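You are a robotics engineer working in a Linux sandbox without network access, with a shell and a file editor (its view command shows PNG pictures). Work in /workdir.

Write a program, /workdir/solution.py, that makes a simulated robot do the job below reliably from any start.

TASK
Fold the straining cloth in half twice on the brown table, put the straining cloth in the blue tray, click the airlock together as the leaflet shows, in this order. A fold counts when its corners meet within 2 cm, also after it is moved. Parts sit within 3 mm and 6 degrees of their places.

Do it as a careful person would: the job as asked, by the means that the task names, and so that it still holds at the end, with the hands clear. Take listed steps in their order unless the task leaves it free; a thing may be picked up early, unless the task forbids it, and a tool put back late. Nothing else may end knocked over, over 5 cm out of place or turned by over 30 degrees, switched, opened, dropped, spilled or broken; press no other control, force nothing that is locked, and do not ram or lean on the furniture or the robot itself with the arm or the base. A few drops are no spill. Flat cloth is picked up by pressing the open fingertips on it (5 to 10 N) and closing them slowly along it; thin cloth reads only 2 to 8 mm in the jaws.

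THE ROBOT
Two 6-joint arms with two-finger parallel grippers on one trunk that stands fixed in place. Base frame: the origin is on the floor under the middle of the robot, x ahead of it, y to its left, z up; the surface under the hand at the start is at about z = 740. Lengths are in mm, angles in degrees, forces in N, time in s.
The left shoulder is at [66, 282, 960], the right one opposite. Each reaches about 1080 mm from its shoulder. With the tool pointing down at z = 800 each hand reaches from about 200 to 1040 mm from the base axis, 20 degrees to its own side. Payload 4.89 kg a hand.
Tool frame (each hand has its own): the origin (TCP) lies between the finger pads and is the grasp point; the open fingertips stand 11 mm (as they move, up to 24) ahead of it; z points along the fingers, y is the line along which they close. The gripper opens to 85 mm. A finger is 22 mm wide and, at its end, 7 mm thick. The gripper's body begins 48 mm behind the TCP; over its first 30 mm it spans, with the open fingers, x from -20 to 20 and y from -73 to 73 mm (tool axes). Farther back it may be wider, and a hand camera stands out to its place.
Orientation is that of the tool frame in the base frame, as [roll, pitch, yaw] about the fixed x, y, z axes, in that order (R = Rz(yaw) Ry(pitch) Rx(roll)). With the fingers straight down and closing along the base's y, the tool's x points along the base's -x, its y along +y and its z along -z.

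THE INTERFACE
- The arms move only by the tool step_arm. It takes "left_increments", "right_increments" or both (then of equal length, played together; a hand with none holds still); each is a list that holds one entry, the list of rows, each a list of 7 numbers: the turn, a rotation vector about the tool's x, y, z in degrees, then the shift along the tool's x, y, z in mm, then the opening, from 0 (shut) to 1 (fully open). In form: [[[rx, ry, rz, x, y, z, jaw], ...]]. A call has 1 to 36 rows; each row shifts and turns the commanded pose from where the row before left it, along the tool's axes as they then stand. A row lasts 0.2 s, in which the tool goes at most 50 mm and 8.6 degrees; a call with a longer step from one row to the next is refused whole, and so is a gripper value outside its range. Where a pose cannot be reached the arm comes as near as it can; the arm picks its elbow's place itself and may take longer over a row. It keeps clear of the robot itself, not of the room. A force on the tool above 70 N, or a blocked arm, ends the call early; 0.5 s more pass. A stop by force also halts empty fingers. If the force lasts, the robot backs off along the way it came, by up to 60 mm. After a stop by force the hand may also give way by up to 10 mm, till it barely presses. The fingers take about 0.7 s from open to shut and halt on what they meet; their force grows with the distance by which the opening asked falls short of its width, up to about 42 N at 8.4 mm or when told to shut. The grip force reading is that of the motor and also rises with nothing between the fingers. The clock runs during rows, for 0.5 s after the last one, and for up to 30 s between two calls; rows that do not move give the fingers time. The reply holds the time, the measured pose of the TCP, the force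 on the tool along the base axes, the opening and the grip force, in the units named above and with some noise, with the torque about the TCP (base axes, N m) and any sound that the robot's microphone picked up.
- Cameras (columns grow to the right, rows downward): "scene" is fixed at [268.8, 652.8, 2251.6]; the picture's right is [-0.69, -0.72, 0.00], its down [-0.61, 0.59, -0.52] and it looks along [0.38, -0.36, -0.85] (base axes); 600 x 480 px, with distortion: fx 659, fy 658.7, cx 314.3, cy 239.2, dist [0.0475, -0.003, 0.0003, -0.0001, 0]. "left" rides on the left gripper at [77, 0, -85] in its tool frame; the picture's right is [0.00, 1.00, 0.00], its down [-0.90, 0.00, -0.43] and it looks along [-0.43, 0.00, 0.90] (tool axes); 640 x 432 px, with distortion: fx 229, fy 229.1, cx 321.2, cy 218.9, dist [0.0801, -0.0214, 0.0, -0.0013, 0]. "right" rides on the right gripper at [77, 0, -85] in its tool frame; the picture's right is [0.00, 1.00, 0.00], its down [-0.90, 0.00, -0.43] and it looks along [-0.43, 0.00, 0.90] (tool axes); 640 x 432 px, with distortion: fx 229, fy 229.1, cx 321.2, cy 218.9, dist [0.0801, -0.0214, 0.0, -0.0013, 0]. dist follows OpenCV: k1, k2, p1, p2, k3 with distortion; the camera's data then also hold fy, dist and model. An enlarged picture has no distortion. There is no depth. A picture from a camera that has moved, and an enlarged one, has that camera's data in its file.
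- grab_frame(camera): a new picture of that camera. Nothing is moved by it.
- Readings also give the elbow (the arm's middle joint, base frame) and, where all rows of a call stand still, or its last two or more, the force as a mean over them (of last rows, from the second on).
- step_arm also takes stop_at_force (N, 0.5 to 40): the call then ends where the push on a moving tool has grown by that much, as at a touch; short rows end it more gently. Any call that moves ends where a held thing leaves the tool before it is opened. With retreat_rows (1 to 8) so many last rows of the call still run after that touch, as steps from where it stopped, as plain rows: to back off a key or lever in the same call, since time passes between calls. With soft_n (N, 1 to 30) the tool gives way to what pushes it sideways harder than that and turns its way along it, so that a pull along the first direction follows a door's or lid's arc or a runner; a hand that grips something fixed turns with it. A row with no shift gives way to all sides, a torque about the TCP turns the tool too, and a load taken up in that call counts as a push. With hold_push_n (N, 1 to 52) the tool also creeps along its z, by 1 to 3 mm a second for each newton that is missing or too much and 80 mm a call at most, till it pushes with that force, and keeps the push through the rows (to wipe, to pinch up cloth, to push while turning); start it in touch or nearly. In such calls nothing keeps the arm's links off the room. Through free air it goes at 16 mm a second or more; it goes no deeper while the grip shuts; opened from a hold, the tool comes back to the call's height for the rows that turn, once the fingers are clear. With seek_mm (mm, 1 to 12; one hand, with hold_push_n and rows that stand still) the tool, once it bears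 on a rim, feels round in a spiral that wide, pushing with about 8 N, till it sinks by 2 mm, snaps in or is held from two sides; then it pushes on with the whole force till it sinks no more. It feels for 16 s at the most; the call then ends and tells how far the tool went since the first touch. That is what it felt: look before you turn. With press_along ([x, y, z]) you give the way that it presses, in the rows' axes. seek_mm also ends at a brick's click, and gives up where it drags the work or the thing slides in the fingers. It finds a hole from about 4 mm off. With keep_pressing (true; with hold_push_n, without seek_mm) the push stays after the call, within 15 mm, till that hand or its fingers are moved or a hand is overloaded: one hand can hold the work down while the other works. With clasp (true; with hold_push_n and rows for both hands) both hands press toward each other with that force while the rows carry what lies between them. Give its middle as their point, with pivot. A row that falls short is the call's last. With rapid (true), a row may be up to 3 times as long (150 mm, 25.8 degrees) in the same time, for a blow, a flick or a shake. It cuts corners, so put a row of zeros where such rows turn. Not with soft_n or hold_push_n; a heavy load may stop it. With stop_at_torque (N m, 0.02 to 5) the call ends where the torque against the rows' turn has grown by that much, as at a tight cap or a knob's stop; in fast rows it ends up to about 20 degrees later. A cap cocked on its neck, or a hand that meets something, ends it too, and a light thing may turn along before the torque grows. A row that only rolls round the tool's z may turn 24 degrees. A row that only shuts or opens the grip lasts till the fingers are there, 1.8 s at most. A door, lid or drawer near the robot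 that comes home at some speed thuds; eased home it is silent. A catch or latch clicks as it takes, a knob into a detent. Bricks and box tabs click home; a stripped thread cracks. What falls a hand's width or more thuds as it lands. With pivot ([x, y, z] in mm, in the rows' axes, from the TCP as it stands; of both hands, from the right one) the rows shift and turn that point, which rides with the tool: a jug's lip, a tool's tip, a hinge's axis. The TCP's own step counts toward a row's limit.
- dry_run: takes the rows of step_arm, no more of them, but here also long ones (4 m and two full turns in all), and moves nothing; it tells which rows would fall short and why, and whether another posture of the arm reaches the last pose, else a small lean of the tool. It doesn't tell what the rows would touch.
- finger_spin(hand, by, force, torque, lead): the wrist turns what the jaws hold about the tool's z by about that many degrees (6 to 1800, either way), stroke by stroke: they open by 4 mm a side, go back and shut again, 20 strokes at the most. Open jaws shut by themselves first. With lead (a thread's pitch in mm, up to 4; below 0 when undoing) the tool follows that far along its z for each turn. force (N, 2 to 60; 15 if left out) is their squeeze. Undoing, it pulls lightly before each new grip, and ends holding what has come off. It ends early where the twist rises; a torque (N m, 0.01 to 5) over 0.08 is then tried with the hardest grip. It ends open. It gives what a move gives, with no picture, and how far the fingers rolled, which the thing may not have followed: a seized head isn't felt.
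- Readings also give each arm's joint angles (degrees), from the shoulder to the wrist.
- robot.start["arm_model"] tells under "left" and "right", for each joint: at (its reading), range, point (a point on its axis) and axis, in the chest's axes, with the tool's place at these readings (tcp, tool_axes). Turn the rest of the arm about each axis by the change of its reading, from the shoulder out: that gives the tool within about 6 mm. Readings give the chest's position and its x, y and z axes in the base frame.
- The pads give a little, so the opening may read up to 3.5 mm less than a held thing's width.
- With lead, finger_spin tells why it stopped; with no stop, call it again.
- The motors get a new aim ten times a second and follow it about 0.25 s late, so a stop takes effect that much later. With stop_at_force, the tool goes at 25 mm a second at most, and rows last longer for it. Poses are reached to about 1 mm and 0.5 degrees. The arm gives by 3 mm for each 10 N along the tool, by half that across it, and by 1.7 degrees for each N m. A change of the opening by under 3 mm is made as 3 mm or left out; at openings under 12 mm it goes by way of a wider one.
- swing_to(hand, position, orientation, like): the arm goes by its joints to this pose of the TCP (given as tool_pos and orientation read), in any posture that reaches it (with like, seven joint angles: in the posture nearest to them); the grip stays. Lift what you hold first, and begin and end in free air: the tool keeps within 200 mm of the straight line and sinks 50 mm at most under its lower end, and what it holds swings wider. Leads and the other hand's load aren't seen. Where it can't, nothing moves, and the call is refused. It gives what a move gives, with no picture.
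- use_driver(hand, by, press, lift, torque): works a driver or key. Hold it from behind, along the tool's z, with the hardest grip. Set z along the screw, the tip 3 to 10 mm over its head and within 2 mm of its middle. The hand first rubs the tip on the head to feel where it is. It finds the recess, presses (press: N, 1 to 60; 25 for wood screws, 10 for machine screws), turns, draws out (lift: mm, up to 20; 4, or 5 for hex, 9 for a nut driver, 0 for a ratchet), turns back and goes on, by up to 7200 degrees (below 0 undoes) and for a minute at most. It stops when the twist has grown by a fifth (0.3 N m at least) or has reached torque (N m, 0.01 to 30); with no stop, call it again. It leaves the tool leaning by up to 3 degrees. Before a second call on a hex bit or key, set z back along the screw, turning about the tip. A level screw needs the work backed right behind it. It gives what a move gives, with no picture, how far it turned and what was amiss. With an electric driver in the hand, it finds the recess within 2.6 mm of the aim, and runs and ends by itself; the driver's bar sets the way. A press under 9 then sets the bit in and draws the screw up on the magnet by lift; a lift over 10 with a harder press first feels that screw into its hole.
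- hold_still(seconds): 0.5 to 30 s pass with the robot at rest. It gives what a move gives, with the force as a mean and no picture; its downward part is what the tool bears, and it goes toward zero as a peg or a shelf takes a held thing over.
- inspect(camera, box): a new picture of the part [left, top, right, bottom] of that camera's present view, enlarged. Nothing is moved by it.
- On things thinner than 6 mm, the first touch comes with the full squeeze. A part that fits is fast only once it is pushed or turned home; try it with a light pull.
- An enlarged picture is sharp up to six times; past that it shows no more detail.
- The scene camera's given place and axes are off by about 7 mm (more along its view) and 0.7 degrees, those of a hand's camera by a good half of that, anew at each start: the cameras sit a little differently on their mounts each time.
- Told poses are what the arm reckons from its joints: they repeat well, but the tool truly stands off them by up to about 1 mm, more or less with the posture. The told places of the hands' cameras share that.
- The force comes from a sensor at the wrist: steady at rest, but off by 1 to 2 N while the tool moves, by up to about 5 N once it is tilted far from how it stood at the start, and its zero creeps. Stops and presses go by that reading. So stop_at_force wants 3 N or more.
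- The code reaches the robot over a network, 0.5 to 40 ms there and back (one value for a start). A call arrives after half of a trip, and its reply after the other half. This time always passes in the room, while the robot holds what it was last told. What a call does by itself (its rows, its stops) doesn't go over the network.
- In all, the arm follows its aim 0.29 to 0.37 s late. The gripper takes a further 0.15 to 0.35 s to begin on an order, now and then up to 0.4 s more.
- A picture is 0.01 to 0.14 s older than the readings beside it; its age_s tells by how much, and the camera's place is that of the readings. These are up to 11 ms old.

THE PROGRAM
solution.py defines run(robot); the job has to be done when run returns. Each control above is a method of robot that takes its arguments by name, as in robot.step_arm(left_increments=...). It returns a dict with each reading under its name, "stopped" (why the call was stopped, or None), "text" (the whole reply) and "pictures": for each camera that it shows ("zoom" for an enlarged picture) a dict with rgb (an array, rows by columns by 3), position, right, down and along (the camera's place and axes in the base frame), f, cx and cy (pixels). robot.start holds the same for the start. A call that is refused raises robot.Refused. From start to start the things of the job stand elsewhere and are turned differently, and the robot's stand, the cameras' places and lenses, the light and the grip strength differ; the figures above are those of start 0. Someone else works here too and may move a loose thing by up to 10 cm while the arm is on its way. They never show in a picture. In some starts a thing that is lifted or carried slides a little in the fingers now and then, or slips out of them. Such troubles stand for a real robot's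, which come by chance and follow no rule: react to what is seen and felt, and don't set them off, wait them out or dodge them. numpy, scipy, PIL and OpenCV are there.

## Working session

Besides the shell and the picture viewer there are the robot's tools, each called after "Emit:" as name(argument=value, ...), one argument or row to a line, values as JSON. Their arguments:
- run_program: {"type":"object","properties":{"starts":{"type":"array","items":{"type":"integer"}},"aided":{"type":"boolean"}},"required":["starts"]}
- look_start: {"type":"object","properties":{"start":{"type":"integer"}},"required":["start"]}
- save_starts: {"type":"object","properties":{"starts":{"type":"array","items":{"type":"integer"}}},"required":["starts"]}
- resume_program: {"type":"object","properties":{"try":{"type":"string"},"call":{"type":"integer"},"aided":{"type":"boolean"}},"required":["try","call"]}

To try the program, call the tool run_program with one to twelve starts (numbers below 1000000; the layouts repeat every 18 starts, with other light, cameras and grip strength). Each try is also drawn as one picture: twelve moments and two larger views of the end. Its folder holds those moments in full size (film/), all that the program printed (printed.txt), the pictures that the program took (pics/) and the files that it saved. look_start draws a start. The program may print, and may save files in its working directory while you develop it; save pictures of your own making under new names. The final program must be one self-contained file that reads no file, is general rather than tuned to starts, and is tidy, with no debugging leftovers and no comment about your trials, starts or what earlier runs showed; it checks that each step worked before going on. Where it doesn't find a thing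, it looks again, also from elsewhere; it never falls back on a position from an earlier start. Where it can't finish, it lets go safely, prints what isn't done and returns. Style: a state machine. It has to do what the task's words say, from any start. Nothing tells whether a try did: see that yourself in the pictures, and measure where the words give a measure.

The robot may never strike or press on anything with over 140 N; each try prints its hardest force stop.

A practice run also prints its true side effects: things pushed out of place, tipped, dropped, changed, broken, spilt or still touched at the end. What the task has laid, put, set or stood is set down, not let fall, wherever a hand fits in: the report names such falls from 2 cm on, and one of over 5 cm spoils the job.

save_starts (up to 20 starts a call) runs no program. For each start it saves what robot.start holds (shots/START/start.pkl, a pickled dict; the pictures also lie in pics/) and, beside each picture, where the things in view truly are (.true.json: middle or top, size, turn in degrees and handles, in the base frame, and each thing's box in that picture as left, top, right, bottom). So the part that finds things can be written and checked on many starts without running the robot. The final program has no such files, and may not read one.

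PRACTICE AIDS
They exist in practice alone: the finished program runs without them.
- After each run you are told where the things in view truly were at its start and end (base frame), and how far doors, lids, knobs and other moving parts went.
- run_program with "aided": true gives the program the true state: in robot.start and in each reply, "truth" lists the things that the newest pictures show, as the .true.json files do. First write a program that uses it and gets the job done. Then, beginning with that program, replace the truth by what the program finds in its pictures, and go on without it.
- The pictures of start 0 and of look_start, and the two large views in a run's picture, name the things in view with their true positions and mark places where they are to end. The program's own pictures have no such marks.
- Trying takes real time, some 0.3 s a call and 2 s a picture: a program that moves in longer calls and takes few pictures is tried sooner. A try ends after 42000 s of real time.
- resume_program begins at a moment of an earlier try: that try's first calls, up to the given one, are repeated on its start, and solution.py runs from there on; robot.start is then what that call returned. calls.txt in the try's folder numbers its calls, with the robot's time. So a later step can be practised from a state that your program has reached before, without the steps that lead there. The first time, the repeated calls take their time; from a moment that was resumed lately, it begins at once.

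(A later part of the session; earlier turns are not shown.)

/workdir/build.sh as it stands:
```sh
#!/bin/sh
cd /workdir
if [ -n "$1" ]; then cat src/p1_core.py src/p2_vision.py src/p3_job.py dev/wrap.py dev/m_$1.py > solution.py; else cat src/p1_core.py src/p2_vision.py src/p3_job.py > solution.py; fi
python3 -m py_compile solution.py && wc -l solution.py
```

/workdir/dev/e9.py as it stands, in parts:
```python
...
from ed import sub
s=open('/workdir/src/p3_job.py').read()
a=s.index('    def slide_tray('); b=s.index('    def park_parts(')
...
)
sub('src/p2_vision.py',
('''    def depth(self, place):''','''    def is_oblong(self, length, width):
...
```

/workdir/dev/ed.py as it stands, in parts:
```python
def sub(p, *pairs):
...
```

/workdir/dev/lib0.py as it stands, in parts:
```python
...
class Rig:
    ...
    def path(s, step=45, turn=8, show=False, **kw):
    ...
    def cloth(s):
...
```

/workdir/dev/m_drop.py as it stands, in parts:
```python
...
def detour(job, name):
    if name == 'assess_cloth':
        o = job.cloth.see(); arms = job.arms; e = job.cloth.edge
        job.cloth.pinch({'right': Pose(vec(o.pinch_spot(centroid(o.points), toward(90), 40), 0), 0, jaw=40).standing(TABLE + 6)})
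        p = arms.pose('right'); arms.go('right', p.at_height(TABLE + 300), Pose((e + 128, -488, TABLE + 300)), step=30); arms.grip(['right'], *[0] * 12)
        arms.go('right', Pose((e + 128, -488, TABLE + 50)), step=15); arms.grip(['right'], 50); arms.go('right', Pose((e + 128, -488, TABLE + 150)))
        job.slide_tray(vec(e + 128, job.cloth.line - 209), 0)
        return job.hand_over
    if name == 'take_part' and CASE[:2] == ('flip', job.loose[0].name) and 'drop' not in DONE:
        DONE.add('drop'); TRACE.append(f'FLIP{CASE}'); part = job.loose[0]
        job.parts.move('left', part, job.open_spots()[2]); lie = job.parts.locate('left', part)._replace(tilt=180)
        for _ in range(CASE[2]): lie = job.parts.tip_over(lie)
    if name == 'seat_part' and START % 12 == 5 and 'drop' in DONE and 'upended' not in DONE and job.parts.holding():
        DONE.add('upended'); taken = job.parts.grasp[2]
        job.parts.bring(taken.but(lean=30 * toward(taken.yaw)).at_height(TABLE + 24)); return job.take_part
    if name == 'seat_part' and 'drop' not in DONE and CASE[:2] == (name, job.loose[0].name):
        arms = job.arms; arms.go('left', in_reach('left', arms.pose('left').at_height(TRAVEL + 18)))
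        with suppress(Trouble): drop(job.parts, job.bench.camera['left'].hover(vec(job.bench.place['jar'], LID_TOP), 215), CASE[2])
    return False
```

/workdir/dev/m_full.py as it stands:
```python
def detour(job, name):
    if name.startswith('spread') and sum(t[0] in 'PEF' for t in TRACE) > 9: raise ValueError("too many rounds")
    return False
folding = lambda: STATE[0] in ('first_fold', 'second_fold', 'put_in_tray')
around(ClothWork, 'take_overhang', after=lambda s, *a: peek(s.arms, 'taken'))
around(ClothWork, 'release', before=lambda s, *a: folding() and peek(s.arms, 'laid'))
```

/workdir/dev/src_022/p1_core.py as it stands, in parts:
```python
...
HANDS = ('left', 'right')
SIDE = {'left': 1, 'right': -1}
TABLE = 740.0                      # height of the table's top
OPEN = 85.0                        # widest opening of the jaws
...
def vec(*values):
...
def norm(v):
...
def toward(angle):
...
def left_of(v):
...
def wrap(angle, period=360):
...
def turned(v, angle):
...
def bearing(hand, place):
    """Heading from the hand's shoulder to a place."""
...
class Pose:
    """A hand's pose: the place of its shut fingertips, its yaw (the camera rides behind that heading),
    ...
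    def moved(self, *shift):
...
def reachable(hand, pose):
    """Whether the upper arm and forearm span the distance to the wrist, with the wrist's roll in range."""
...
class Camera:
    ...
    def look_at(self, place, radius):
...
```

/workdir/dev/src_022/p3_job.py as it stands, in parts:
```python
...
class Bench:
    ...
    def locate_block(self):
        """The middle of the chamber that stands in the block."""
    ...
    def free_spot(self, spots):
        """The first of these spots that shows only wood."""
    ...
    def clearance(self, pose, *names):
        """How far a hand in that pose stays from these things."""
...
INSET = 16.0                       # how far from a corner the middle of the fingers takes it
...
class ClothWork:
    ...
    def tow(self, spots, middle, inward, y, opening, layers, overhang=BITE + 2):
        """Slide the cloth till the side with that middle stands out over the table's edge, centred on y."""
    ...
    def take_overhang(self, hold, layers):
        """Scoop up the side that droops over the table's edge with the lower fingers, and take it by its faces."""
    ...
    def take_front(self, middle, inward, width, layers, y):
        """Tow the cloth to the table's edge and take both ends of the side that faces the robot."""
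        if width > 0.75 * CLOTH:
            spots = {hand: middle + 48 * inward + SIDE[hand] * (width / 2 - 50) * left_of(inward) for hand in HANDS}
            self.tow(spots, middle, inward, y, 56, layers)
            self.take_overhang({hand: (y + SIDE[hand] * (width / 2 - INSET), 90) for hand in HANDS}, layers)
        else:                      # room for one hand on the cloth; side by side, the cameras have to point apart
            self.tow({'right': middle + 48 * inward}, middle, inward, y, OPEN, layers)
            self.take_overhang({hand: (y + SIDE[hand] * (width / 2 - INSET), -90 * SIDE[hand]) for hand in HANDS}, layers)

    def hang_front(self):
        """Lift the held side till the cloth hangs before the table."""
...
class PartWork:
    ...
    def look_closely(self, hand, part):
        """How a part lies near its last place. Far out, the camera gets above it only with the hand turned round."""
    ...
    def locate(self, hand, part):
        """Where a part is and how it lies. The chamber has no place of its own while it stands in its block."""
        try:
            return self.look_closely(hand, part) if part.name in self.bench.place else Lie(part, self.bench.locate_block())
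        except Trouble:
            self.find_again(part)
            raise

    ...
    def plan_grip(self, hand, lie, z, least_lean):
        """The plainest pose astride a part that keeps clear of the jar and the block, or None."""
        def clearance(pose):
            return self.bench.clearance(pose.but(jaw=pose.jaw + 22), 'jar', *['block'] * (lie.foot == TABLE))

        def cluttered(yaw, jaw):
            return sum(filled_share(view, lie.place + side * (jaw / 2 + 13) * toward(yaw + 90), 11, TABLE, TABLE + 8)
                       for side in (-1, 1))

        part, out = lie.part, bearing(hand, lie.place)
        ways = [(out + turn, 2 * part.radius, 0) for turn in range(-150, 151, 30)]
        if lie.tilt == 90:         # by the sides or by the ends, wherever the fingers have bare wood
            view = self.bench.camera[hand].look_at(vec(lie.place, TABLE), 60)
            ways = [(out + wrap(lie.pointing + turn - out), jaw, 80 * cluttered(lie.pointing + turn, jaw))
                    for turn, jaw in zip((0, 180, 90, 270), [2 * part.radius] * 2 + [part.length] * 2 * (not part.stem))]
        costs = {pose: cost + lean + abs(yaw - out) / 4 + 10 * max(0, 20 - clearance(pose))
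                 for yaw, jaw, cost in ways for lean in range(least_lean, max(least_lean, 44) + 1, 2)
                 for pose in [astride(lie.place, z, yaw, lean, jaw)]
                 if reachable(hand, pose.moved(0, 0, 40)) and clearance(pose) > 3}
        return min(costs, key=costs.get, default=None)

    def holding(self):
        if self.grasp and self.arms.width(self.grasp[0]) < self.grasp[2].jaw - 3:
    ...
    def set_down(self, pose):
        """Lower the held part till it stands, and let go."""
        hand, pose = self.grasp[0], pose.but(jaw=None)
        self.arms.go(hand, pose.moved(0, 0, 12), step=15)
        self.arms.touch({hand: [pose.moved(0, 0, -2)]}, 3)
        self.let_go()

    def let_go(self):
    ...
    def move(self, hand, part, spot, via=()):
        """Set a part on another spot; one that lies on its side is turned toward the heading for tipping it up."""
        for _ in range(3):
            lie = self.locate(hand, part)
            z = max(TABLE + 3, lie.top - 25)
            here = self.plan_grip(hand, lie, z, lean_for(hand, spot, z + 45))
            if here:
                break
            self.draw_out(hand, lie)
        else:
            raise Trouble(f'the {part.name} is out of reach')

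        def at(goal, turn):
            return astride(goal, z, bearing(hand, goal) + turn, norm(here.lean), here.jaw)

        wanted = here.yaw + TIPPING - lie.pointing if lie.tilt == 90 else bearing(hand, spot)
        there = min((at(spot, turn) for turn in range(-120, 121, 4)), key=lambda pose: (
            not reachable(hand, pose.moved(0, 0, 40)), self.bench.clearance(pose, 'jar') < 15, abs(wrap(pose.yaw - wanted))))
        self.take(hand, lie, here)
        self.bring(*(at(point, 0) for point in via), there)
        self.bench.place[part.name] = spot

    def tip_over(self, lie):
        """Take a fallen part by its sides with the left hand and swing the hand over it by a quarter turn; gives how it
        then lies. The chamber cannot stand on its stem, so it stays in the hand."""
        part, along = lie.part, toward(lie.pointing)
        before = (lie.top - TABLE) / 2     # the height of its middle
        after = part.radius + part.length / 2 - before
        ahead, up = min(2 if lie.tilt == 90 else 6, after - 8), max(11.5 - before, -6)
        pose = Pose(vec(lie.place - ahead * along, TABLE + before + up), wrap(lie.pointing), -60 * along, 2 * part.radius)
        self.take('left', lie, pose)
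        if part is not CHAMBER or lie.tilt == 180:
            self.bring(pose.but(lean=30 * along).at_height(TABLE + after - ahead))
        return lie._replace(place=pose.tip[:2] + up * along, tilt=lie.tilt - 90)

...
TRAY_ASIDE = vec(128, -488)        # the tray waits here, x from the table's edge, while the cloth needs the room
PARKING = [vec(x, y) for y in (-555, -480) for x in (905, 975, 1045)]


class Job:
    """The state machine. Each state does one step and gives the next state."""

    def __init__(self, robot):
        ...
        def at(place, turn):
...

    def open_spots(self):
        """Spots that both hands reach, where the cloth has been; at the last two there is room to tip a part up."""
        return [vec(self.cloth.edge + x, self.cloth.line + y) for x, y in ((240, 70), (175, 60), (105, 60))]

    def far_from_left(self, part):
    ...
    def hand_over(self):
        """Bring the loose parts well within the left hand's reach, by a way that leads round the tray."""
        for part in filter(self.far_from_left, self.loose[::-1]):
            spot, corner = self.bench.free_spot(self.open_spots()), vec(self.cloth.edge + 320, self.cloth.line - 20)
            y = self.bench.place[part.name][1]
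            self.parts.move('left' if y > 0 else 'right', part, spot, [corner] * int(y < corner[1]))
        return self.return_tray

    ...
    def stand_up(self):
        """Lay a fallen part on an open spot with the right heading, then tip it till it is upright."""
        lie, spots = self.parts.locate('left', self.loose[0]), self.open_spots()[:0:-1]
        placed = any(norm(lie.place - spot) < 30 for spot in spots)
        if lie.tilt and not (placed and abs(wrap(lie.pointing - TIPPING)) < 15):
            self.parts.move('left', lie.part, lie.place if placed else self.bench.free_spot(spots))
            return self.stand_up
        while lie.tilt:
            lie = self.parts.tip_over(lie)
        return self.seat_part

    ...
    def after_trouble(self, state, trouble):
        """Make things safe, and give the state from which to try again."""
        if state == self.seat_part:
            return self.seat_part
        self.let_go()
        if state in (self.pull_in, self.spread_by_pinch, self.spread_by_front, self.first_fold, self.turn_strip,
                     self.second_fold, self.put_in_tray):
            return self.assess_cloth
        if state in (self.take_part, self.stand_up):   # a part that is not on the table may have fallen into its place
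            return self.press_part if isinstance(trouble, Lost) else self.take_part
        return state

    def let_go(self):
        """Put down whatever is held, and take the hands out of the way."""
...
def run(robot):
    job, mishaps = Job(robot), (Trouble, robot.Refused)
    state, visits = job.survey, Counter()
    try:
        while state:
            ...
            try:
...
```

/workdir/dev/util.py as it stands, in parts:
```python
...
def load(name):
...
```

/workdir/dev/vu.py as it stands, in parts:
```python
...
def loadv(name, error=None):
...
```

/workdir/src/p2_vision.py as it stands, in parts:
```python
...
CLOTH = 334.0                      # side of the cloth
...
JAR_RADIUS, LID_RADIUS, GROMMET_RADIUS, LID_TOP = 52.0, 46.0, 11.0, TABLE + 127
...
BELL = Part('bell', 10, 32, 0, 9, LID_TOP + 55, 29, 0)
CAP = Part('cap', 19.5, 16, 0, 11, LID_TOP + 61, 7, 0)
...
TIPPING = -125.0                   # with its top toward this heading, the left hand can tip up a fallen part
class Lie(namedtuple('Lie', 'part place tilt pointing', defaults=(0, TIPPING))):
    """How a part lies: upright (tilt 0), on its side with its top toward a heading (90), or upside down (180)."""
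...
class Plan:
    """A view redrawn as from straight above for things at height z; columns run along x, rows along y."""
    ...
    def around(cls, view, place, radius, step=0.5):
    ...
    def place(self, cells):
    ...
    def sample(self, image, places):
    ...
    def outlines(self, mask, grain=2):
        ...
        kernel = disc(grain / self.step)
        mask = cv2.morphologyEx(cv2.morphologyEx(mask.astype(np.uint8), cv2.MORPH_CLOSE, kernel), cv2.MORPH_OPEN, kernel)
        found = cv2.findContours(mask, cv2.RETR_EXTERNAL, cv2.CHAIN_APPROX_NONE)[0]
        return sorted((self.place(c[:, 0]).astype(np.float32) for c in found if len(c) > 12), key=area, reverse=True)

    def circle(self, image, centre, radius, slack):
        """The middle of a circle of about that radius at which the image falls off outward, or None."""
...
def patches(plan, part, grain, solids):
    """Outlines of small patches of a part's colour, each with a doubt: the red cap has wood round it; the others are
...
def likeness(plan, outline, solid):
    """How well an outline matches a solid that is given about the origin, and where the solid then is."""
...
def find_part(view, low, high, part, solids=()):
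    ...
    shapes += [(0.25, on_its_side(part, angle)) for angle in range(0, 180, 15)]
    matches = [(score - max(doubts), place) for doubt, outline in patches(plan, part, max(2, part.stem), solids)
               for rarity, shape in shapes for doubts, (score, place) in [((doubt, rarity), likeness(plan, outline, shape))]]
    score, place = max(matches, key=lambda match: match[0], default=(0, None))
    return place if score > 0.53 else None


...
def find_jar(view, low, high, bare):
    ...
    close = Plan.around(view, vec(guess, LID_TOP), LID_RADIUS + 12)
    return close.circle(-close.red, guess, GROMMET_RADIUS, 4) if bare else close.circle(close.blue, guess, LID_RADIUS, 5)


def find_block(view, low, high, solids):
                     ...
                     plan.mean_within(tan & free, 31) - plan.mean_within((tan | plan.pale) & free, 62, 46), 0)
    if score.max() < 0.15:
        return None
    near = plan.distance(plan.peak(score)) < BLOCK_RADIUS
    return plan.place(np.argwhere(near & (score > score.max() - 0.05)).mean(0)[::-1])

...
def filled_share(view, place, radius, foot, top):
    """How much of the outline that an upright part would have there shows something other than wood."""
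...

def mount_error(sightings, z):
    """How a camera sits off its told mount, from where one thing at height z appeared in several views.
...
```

```bash
cd /workdir && python3 - <<'E'
import sys; sys.path.insert(0,'dev')
from ed import sub
sub('src/p2_vision.py',
("""    if score.max() < 0.15:
        return None
    near""","""    if score.max() < 0.2:
        return None
    near"""),
("""def mount_error(""",'''def clutter_beside(plan, place, yaw, jaw):
    """How much of the ground that open fingers need on both sides of a part shows something other than wood."""
    ground = [[place + turned((along, side * (jaw / 2 + out)), yaw) for along in range(-14, 15, 4)]
              for side in (-1, 1) for out in range(8, 25, 4)]
    return plan.sample(abs(plan.warmth) > 0.12, np.array(ground)).mean()


def mount_error('''))
sub('src/p3_job.py',
('''        """The plainest pose astride a part that keeps clear of the jar and the block, or None."""
''','''        """The plainest pose astride a part that keeps clear of the things round it, or None."""
'''),
("""        def cluttered(yaw, jaw):
            return sum(filled_share(view, lie.place + side * (jaw / 2 + 13) * toward(yaw + 90), 11, TABLE, TABLE + 8)
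                       for side in (-1, 1))

        part, out = lie.part, bearing(hand, lie.place)
        ways = [(out + turn, 2 * part.radius, 0) for turn in range(-150, 151, 30)]
        if lie.tilt == 90:         # by the sides or by the ends, wherever the fingers have bare wood
            view = self.bench.camera[hand].look_at(vec(lie.place, TABLE), 60)
            ways = [(out + wrap(lie.pointing + turn - out), jaw, 80 * cluttered(lie.pointing + turn, jaw))
                    for turn, jaw in zip((0, 180, 90, 270), [2 * part.radius] * 2 + [part.length] * 2 * (not part.stem))]
        costs = {pose: cost + lean + abs(yaw - out) / 4 + 10 * max(0, 20 - clearance(pose))
                 for yaw, jaw, cost in ways for lean in range(least_lean, max(least_lean, 44) + 1, 2)
""","""        part, out = lie.part, bearing(hand, lie.place)
        ways = {out + turn: 2 * part.radius for turn in range(-150, 151, 15)}      # for each yaw, the jaws' opening
        if lie.tilt == 90:         # by its sides, or by its ends if it has no stem
            ways = {out + wrap(lie.pointing + turn - out): part.length if turn % 180 else 2 * part.radius
                    for turn in range(0, 360, 180 if part.stem else 90)}
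        clutter = dict.fromkeys(ways, 0)
        if lie.foot == TABLE:
            ground = vec(lie.place, TABLE + 10)
            plan = Plan.around(self.bench.camera[hand].look_at(ground, 60), ground, 60, 1)
            clutter = {yaw: clutter_beside(plan, lie.place, yaw, jaw) for yaw, jaw in ways.items()}
        costs = {pose: 300 * clutter[yaw] + lean + abs(yaw - out) / 4 + 10 * max(0, 20 - clearance(pose))
                 for yaw, jaw in ways.items() for lean in range(least_lean, max(least_lean, 44) + 1, 2)
"""),
("""        if state == self.seat_part:
            return self.seat_part
        self.let_go()
""","""        self.let_go()
"""),
("""        if state in (self.take_part, self.stand_up):   # a part that is not on the table may have fallen into its place
            return self.press_part if isinstance(trouble, Lost) else self.take_part
        return state
""","""        if state not in (self.take_part, self.stand_up, self.seat_part):
            return state
        # A part that is not on the table may have fallen into its place.
        return self.press_part if isinstance(trouble, Lost) else self.take_part
"""))
E
cat > dev/t_clut.py <<'E'
import sys; sys.path.insert(0,'/workdir/dev')
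from vu import *
for run in [r for p in sys.argv[1:] for r in sorted(glob.glob('/workdir/runs/'+p))]:
    out=[]
    for f in sorted(glob.glob(run+'/*_[lr].json')):
        if not any(k in f for k in ('park_parts','hand_over','take_part','stand_up')): continue
        d=json.load(open(f)); lo,hi=map(np.array,d['region'])
        if abs(hi[0]-lo[0]-110)>1: continue
        v=loadv(f[:-5]); c=(lo+hi)/2
        for part in (BELL,CAP):
            t=v.T.get('airlock '+part.name)
            if t and norm(vec(t['centre'][:2])-c)<12 and t['centre'][2]<770:
                p=vec(t['centre'][:2]); plan=Plan.around(v,vec(p,750),60,1)
                cl=[clutter_beside(plan,p,a,2*part.radius) for a in range(0,180,15)]
                out.append(f"{part.name[0]}{min(cl):.2f}-{max(cl):.2f}")
    print(run[-3:],*out[1::2][:9])
E
python3 dev/t_clut.py '022_*'; cat dev/mock3.py | head -80
```

```text
348 c0.00-0.00 c0.00-0.00 c0.00-0.00 b0.00-0.00 b0.00-0.00 c0.00-0.00
349 b0.00-0.00 c0.00-0.00 b0.00-0.00 b0.00-0.00 c0.00-0.00
350 b0.00-0.00 c0.00-0.00 c0.00-0.00 b0.00-0.00
351 c0.00-0.00 c0.00-0.00 b0.00-0.01 b0.00-0.03 b0.00-0.00 c0.00-0.00
352 b0.00-0.00 c0.00-0.00 b0.00-0.00 b0.00-0.01 b0.00-0.02 b0.00-0.03 b0.00-0.03 b0.00-0.03 b0.00-0.04
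353 b0.00-0.00 c0.00-0.00 b0.00-0.00 b0.00-0.00 c0.00-0.00
354 b0.00-0.00 c0.00-0.00 c0.00-0.00 b0.00-0.00 b0.00-0.00 c0.00-0.00
355 b0.00-0.16 c0.00-0.00 b0.00-0.00 b0.00-0.00 c0.00-0.00 c0.00-0.00 c0.00-0.00 c0.00-0.00 c0.00-0.00
356 b0.00-0.00 c0.00-0.00 b0.00-0.00 b0.00-0.00 c0.00-0.00
357 c0.00-0.00 b0.00-0.00 b0.00-0.00 c0.00-0.00
358 b0.00-0.39 c0.00-0.00 c0.00-0.00 b0.00-0.00 b0.00-0.00 c0.00-0.00
359 c0.00-0.00 b0.00-0.00 b0.00-0.00 b0.00-0.21 b0.00-0.21 b0.00-0.20 b0.00-0.21 b0.00-0.21 b0.00-0.21
"""fallen part scenarios against the kinematic stand-in"""
import sys, os; sys.path.insert(0,'/workdir/dev')
import numpy as np
from mock import Mock
rng=np.random.default_rng(int(sys.argv[1])); N=np.linalg.norm
for n in range(int(sys.argv[2])):
    st=int(rng.choice([0,2,3,4,9])); d = f'/tmp/mock/x_start{st}'; os.makedirs(d, exist_ok=True); os.chdir(d)
    ns = {'__name__':'solution'}; exec(compile(open('/workdir/solution.py').read(),'solution.py','exec'), ns)
    m = Mock(st); T = m.things; xy = lambda n: np.array(T[n]['centre'][:2], float)
    m.draw = lambda pic, shape: {**pic, 'rgb': np.full((8,8, 3), (95, 69, 48), np.uint8)}
    part=ns[rng.choice(['BELL','CAP','CHAMBER'])]; tilt=int(rng.choice([90,180,0][:2+(part.name!='chamber')]))
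    p=np.array([rng.uniform(680,1030), rng.uniform(-580,420)])
    if len(sys.argv)>3: p=xy('starter jar')+(52+part.radius+rng.uniform(3,25))*ns['toward'](rng.uniform(0,360))
    S={'lie':ns['Lie'](part,p,tilt,rng.uniform(-180,180) if tilt==90 else -125)}
    if N(p-xy('starter jar'))<54+part.radius or N(p-xy('airlock chamber'))<50+part.radius: continue
    job=ns['Job'](m); job.cloth=ns['ClothWork'](job.bench,593.); job.loose=[part]
    job.bench.place.update(jar=xy('starter jar'),block=xy('airlock chamber')); job.bench.place[part.name]=p
    ns['find_part']=lambda *a: S['lie'].place; ns['find_lie']=lambda *a: S['lie']; ns['find_jar']=lambda *a: xy('starter jar')
    ns['filled_share']=lambda v,p,r,*a: 0 if r==11 else 1
    job.bench.free_spot=lambda spots: spots[int(rng.integers(len(spots)))]
    PW=ns['PartWork']; sd=PW.set_down; dn=PW.draw_out; ev=[]
    def set_down(self,pose):
        taken=self.grasp[2]; ev.append(f"{self.grasp[0][0]}:{taken.yaw:.0f}/{N(taken.lean):.0f}/{taken.jaw:.0f}->{pose.yaw:.0f}"); l=S['lie']
        if abs(N(taken.lean)-60)<1: S['lie']=l._replace(tilt=l.tilt-90,pointing=l.pointing if l.tilt==180 else -125)
        else: S['lie']=l._replace(place=pose.tip[:2]-0.2*pose.lean,pointing=l.pointing+(pose.yaw-taken.yaw)*(l.tilt==90))
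        sd(self,pose)
    def draw(self,hand,lie): dn(self,hand,lie); S['lie']=S['lie']._replace(place=self.bench.place[part.name]); ev.append('draw')
    PW.set_down=set_down; PW.draw_out=draw
    rep=m.reply
    def reply(*a,**k):
        r=rep(*a,**k)
        for h in ('left','right'):
            if any(abs(m.w[h]-w)<.1 for w in (14.5,26.5,28.5,33.5,10.5)): r[h+'_width']=m.w[h]+6
        return r
    m.reply=reply; step=m.step_arm
    def step_arm(**kw):
        stop=kw.pop('stop_at_force',None); r=step(**kw)
        if stop and s==job.seat_part: r['stopped']='touch'
        return r
    m.step_arm=step_arm
    print(st,part.name,p.round(),tilt,round(S['lie'].pointing),end=' '); s=job.take_part
    try:
        for k in range(14):
            s=s()
            if s==job.press_part: break
    except ns['Trouble'] as e: print('TROUBLE',e,end=' ')
    print(*ev, 'OK' if s==job.press_part else 'FAIL', round(m.t))
```

```bash
cd /workdir && awk 'length>120{print FILENAME":"FNR": "length}' src/*.py; python3 -m pyflakes solution.py 2>&1 | head; which pycodestyle flake8 pylint
```

```text
src/p2_vision.py:104: 121
src/p2_vision.py:190: 125
src/p2_vision.py:233: 121
src/p3_job.py:328: 122
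src/p3_job.py:403: 123
src/p3_job.py:520: 125
src/p3_job.py:532: 122
python3.13: No module named pyflakeswhich: no pycodestyle in (/usr/local/sbin:/usr/local/bin:/usr/sbin:/usr/bin:/sbin:/bin)
which: no flake8 in (/usr/local/sbin:/usr/local/bin:/usr/sbin:/usr/bin:/sbin:/bin)
which: no pylint in (/usr/local/sbin:/usr/local/bin:/usr/sbin:/usr/bin:/sbin:/bin)
```

```bash
cd /workdir && python3 - <<'E'
import sys; sys.path.insert(0,'dev')
from ed import sub
sub('src/p2_vision.py',
("""        mask = cv2.morphologyEx(cv2.morphologyEx(mask.astype(np.uint8), cv2.MORPH_CLOSE, kernel), cv2.MORPH_OPEN, kernel)
""","""        for operation in (cv2.MORPH_CLOSE, cv2.MORPH_OPEN):
            mask = cv2.morphologyEx(mask.astype(np.uint8), operation, kernel)
"""),
("""    matches = [(score - max(doubts), place) for doubt, outline in patches(plan, part, max(2, part.stem), solids)
               for rarity, shape in shapes for doubts, (score, place) in [((doubt, rarity), likeness(plan, outline, shape))]]
    score, place = max(matches, key=lambda match: match[0], default=(0, None))
    return place if score > 0.53 else None
""","""    best, found = 0.53, None
    for doubt, outline in patches(plan, part, max(2, part.stem), solids):
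        for rarity, shape in shapes:
            score, place = likeness(plan, outline, shape)
            if score - max(doubt, rarity) > best:
                best, found = score - max(doubt, rarity), place
    return found
"""),
("""    return close.circle(-close.red, guess, GROMMET_RADIUS, 4) if bare else close.circle(close.blue, guess, LID_RADIUS, 5)
""","""    if bare:
        return close.circle(-close.red, guess, GROMMET_RADIUS, 4)
    return close.circle(close.blue, guess, LID_RADIUS, 5)
"""))
sub('src/p3_job.py',
("""        if width > 0.75 * CLOTH:
            spots = {hand: middle + 48 * inward + SIDE[hand] * (width / 2 - 50) * left_of(inward) for hand in HANDS}
            self.tow(spots, middle, inward, y, 56, layers)
            self.take_overhang({hand: (y + SIDE[hand] * (width / 2 - INSET), 90) for hand in HANDS}, layers)
        else:                      # room for one hand on the cloth; side by side, the cameras have to point apart
            self.tow({'right': middle + 48 * inward}, middle, inward, y, OPEN, layers)
            self.take_overhang({hand: (y + SIDE[hand] * (width / 2 - INSET), -90 * SIDE[hand]) for hand in HANDS}, layers)
""","""        if width > 0.75 * CLOTH:
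            spots = {hand: middle + 48 * inward + SIDE[hand] * (width / 2 - 50) * left_of(inward) for hand in HANDS}
            self.tow(spots, middle, inward, y, 56, layers)
            yaws = {'left': 90, 'right': 90}
        else:                      # room for one hand on the cloth; side by side, the cameras have to point apart
            self.tow({'right': middle + 48 * inward}, middle, inward, y, OPEN, layers)
            yaws = {'left': -90, 'right': 90}
        self.take_overhang({hand: (y + SIDE[hand] * (width / 2 - INSET), yaw) for hand, yaw in yaws.items()}, layers)
"""),
("""            return self.look_closely(hand, part) if part.name in self.bench.place else Lie(part, self.bench.locate_block())
""","""            if part.name in self.bench.place:
                return self.look_closely(hand, part)
            return Lie(part, self.bench.locate_block())
"""),
("""        wanted = here.yaw + TIPPING - lie.pointing if lie.tilt == 90 else bearing(hand, spot)
        there = min((at(spot, turn) for turn in range(-120, 121, 4)), key=lambda pose: (
            not reachable(hand, pose.moved(0, 0, 40)), self.bench.clearance(pose, 'jar') < 15, abs(wrap(pose.yaw - wanted))))
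""","""        def drawbacks(pose):
            wanted = here.yaw + TIPPING - lie.pointing if lie.tilt == 90 else bearing(hand, spot)
            return (not reachable(hand, pose.moved(0, 0, 40)), self.bench.clearance(pose, 'jar') < 15,
                    abs(wrap(pose.yaw - wanted)))

        there = min((at(spot, turn) for turn in range(-120, 121, 4)), key=drawbacks)
"""),
("""        pose = Pose(vec(lie.place - ahead * along, TABLE + before + up), wrap(lie.pointing), -60 * along, 2 * part.radius)
""","""        tip = vec(lie.place - ahead * along, TABLE + before + up)
        pose = Pose(tip, wrap(lie.pointing), -60 * along, 2 * part.radius)
"""),
('''    def open_spots(self):
        """Spots that both hands reach, where the cloth has been; at the last two there is room to tip a part up."""
        return [vec(self.cloth.edge + x, self.cloth.line + y) for x, y in ((240, 70), (175, 60), (105, 60))]
''','''    def spots(self, offsets):
        return [vec(self.cloth.edge + x, self.cloth.line + y) for x, y in offsets]
'''),
("""            spot, corner = self.bench.free_spot(self.open_spots()), vec(self.cloth.edge + 320, self.cloth.line - 20)
""","""            spot = self.bench.free_spot(self.spots(HANDING_SPOTS))
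            corner = vec(self.cloth.edge + 320, self.cloth.line - 20)
"""),
("""self.open_spots()[:0:-1]""","""self.spots(TIPPING_SPOTS)"""),
("""PARKING = [vec(x, y) for y in (-555, -480) for x in (905, 975, 1045)]
""","""PARKING = [vec(x, y) for y in (-555, -480) for x in (905, 975, 1045)]
# Where the cloth has been, from the table's edge and the cloth's line: spots that both hands reach,
# and those of them with room to tip a part up.
HANDING_SPOTS = (240, 70), (175, 60), (105, 60)
TIPPING_SPOTS = (105, 60), (175, 60)
"""),
("""    job, mishaps = Job(robot), (Trouble, robot.Refused)
""","""    job, mishaps = Job(robot), (Trouble, robot.Refused, ValueError, cv2.error)
"""))
sub('dev/wrap.py',('raise ValueError("too many rounds")','raise RuntimeError("too many rounds")'))
sub('dev/m_drop.py',('job.open_spots()[2]','job.spots(TIPPING_SPOTS)[0]'))
E
grep -n "too many rounds" dev/*.py | cut -c1-80; ./build.sh full && python3 dev/mock2.py 0 9 4 2>&1 | tail -12; ./build.sh && python3 dev/mock3.py 1 12 && awk 'length>120{print FILENAME":"FNR": "length}' src/*.py
```

```text
dev/m_full.py:2:    if name.startswith('spread') and sum(t[0] in 'PEF' for t in 
1688 solution.py
--- 0
done
P0.22 P0.42 E0.82 P0.82 F0.96 turn[320, 320] seco[320, 320] put_[460] retu[460] rt=7
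sim time 590
--- 9
done
P0.22 P0.42 E0.82 P0.82 F0.96 turn[320, 320] seco[320, 320] put_[460] retu[460] rt=7
sim time 588
--- 4
done
P0.22 P0.42 E0.82 P0.82 F0.96 turn[320, 320] seco[320, 320] put_[460] retu[460] rt=7
sim time 586
1576 solution.py
3 cap [730. 369.] 0 -125 OK 23
9 bell [828. 248.] 90 -33 l:-33/2/20->-126 l:-126/60/20->-126 OK 70
3 bell [944. -42.] 90 -61 r:29/12/32->-34 l:-124/60/20->-124 OK 73
4 bell [ 839. -446.] 90 -35 r:-35/0/20->-89 l:1/0/32->-35 l:-125/60/20->-125 OK 90
2 cap [ 943. -300.] 90 -5 r:-5/0/39->-91 l:-1/0/16->-35 l:-125/60/39->-125 OK 97
4 chamber [ 869. -303.] 90 -122 r:58/0/34->55 OK 50
2 chamber [721.  43.] 90 100 l:-80/0/34->57 OK 49
2 cap [694. -51.] 0 -125 OK 23
9 chamber [702.  61.] 90 127 draw l:-53/0/34->56 OK 66
3 chamber [974. -71.] 90 4 r:4/18/34->-87 l:-87/0/34->-126 OK 74
4 bell [967. 103.] 90 103 l:13/16/32->-155 l:-65/0/20->-123 l:-123/60/20->-123 OK 92
0 cap [ 747. -498.] 0 -125 r:-7/0/39->29 OK 52Traceback (most recent call last):
  File "<stdin>", line 82, in <module>
  File "/workdir/dev/ed.py", line 4, in sub
    assert s.count(a)==1, (s.count(a), a)
           ^^^^^^^^^^^^^
AssertionError: (0, 'raise ValueError("too many rounds")')
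```

```bash
cd /workdir && sed -i 's/raise ValueError("too many rounds")/raise RuntimeError("too many rounds")/' dev/m_full.py && sed -i 's/job.open_spots()\[2\]/job.spots(TIPPING_SPOTS)[0]/' dev/m_drop.py && grep -c TIPPING_SPOTS dev/m_drop.py && ./build.sh full
```

```text
1
1688 solution.py
```

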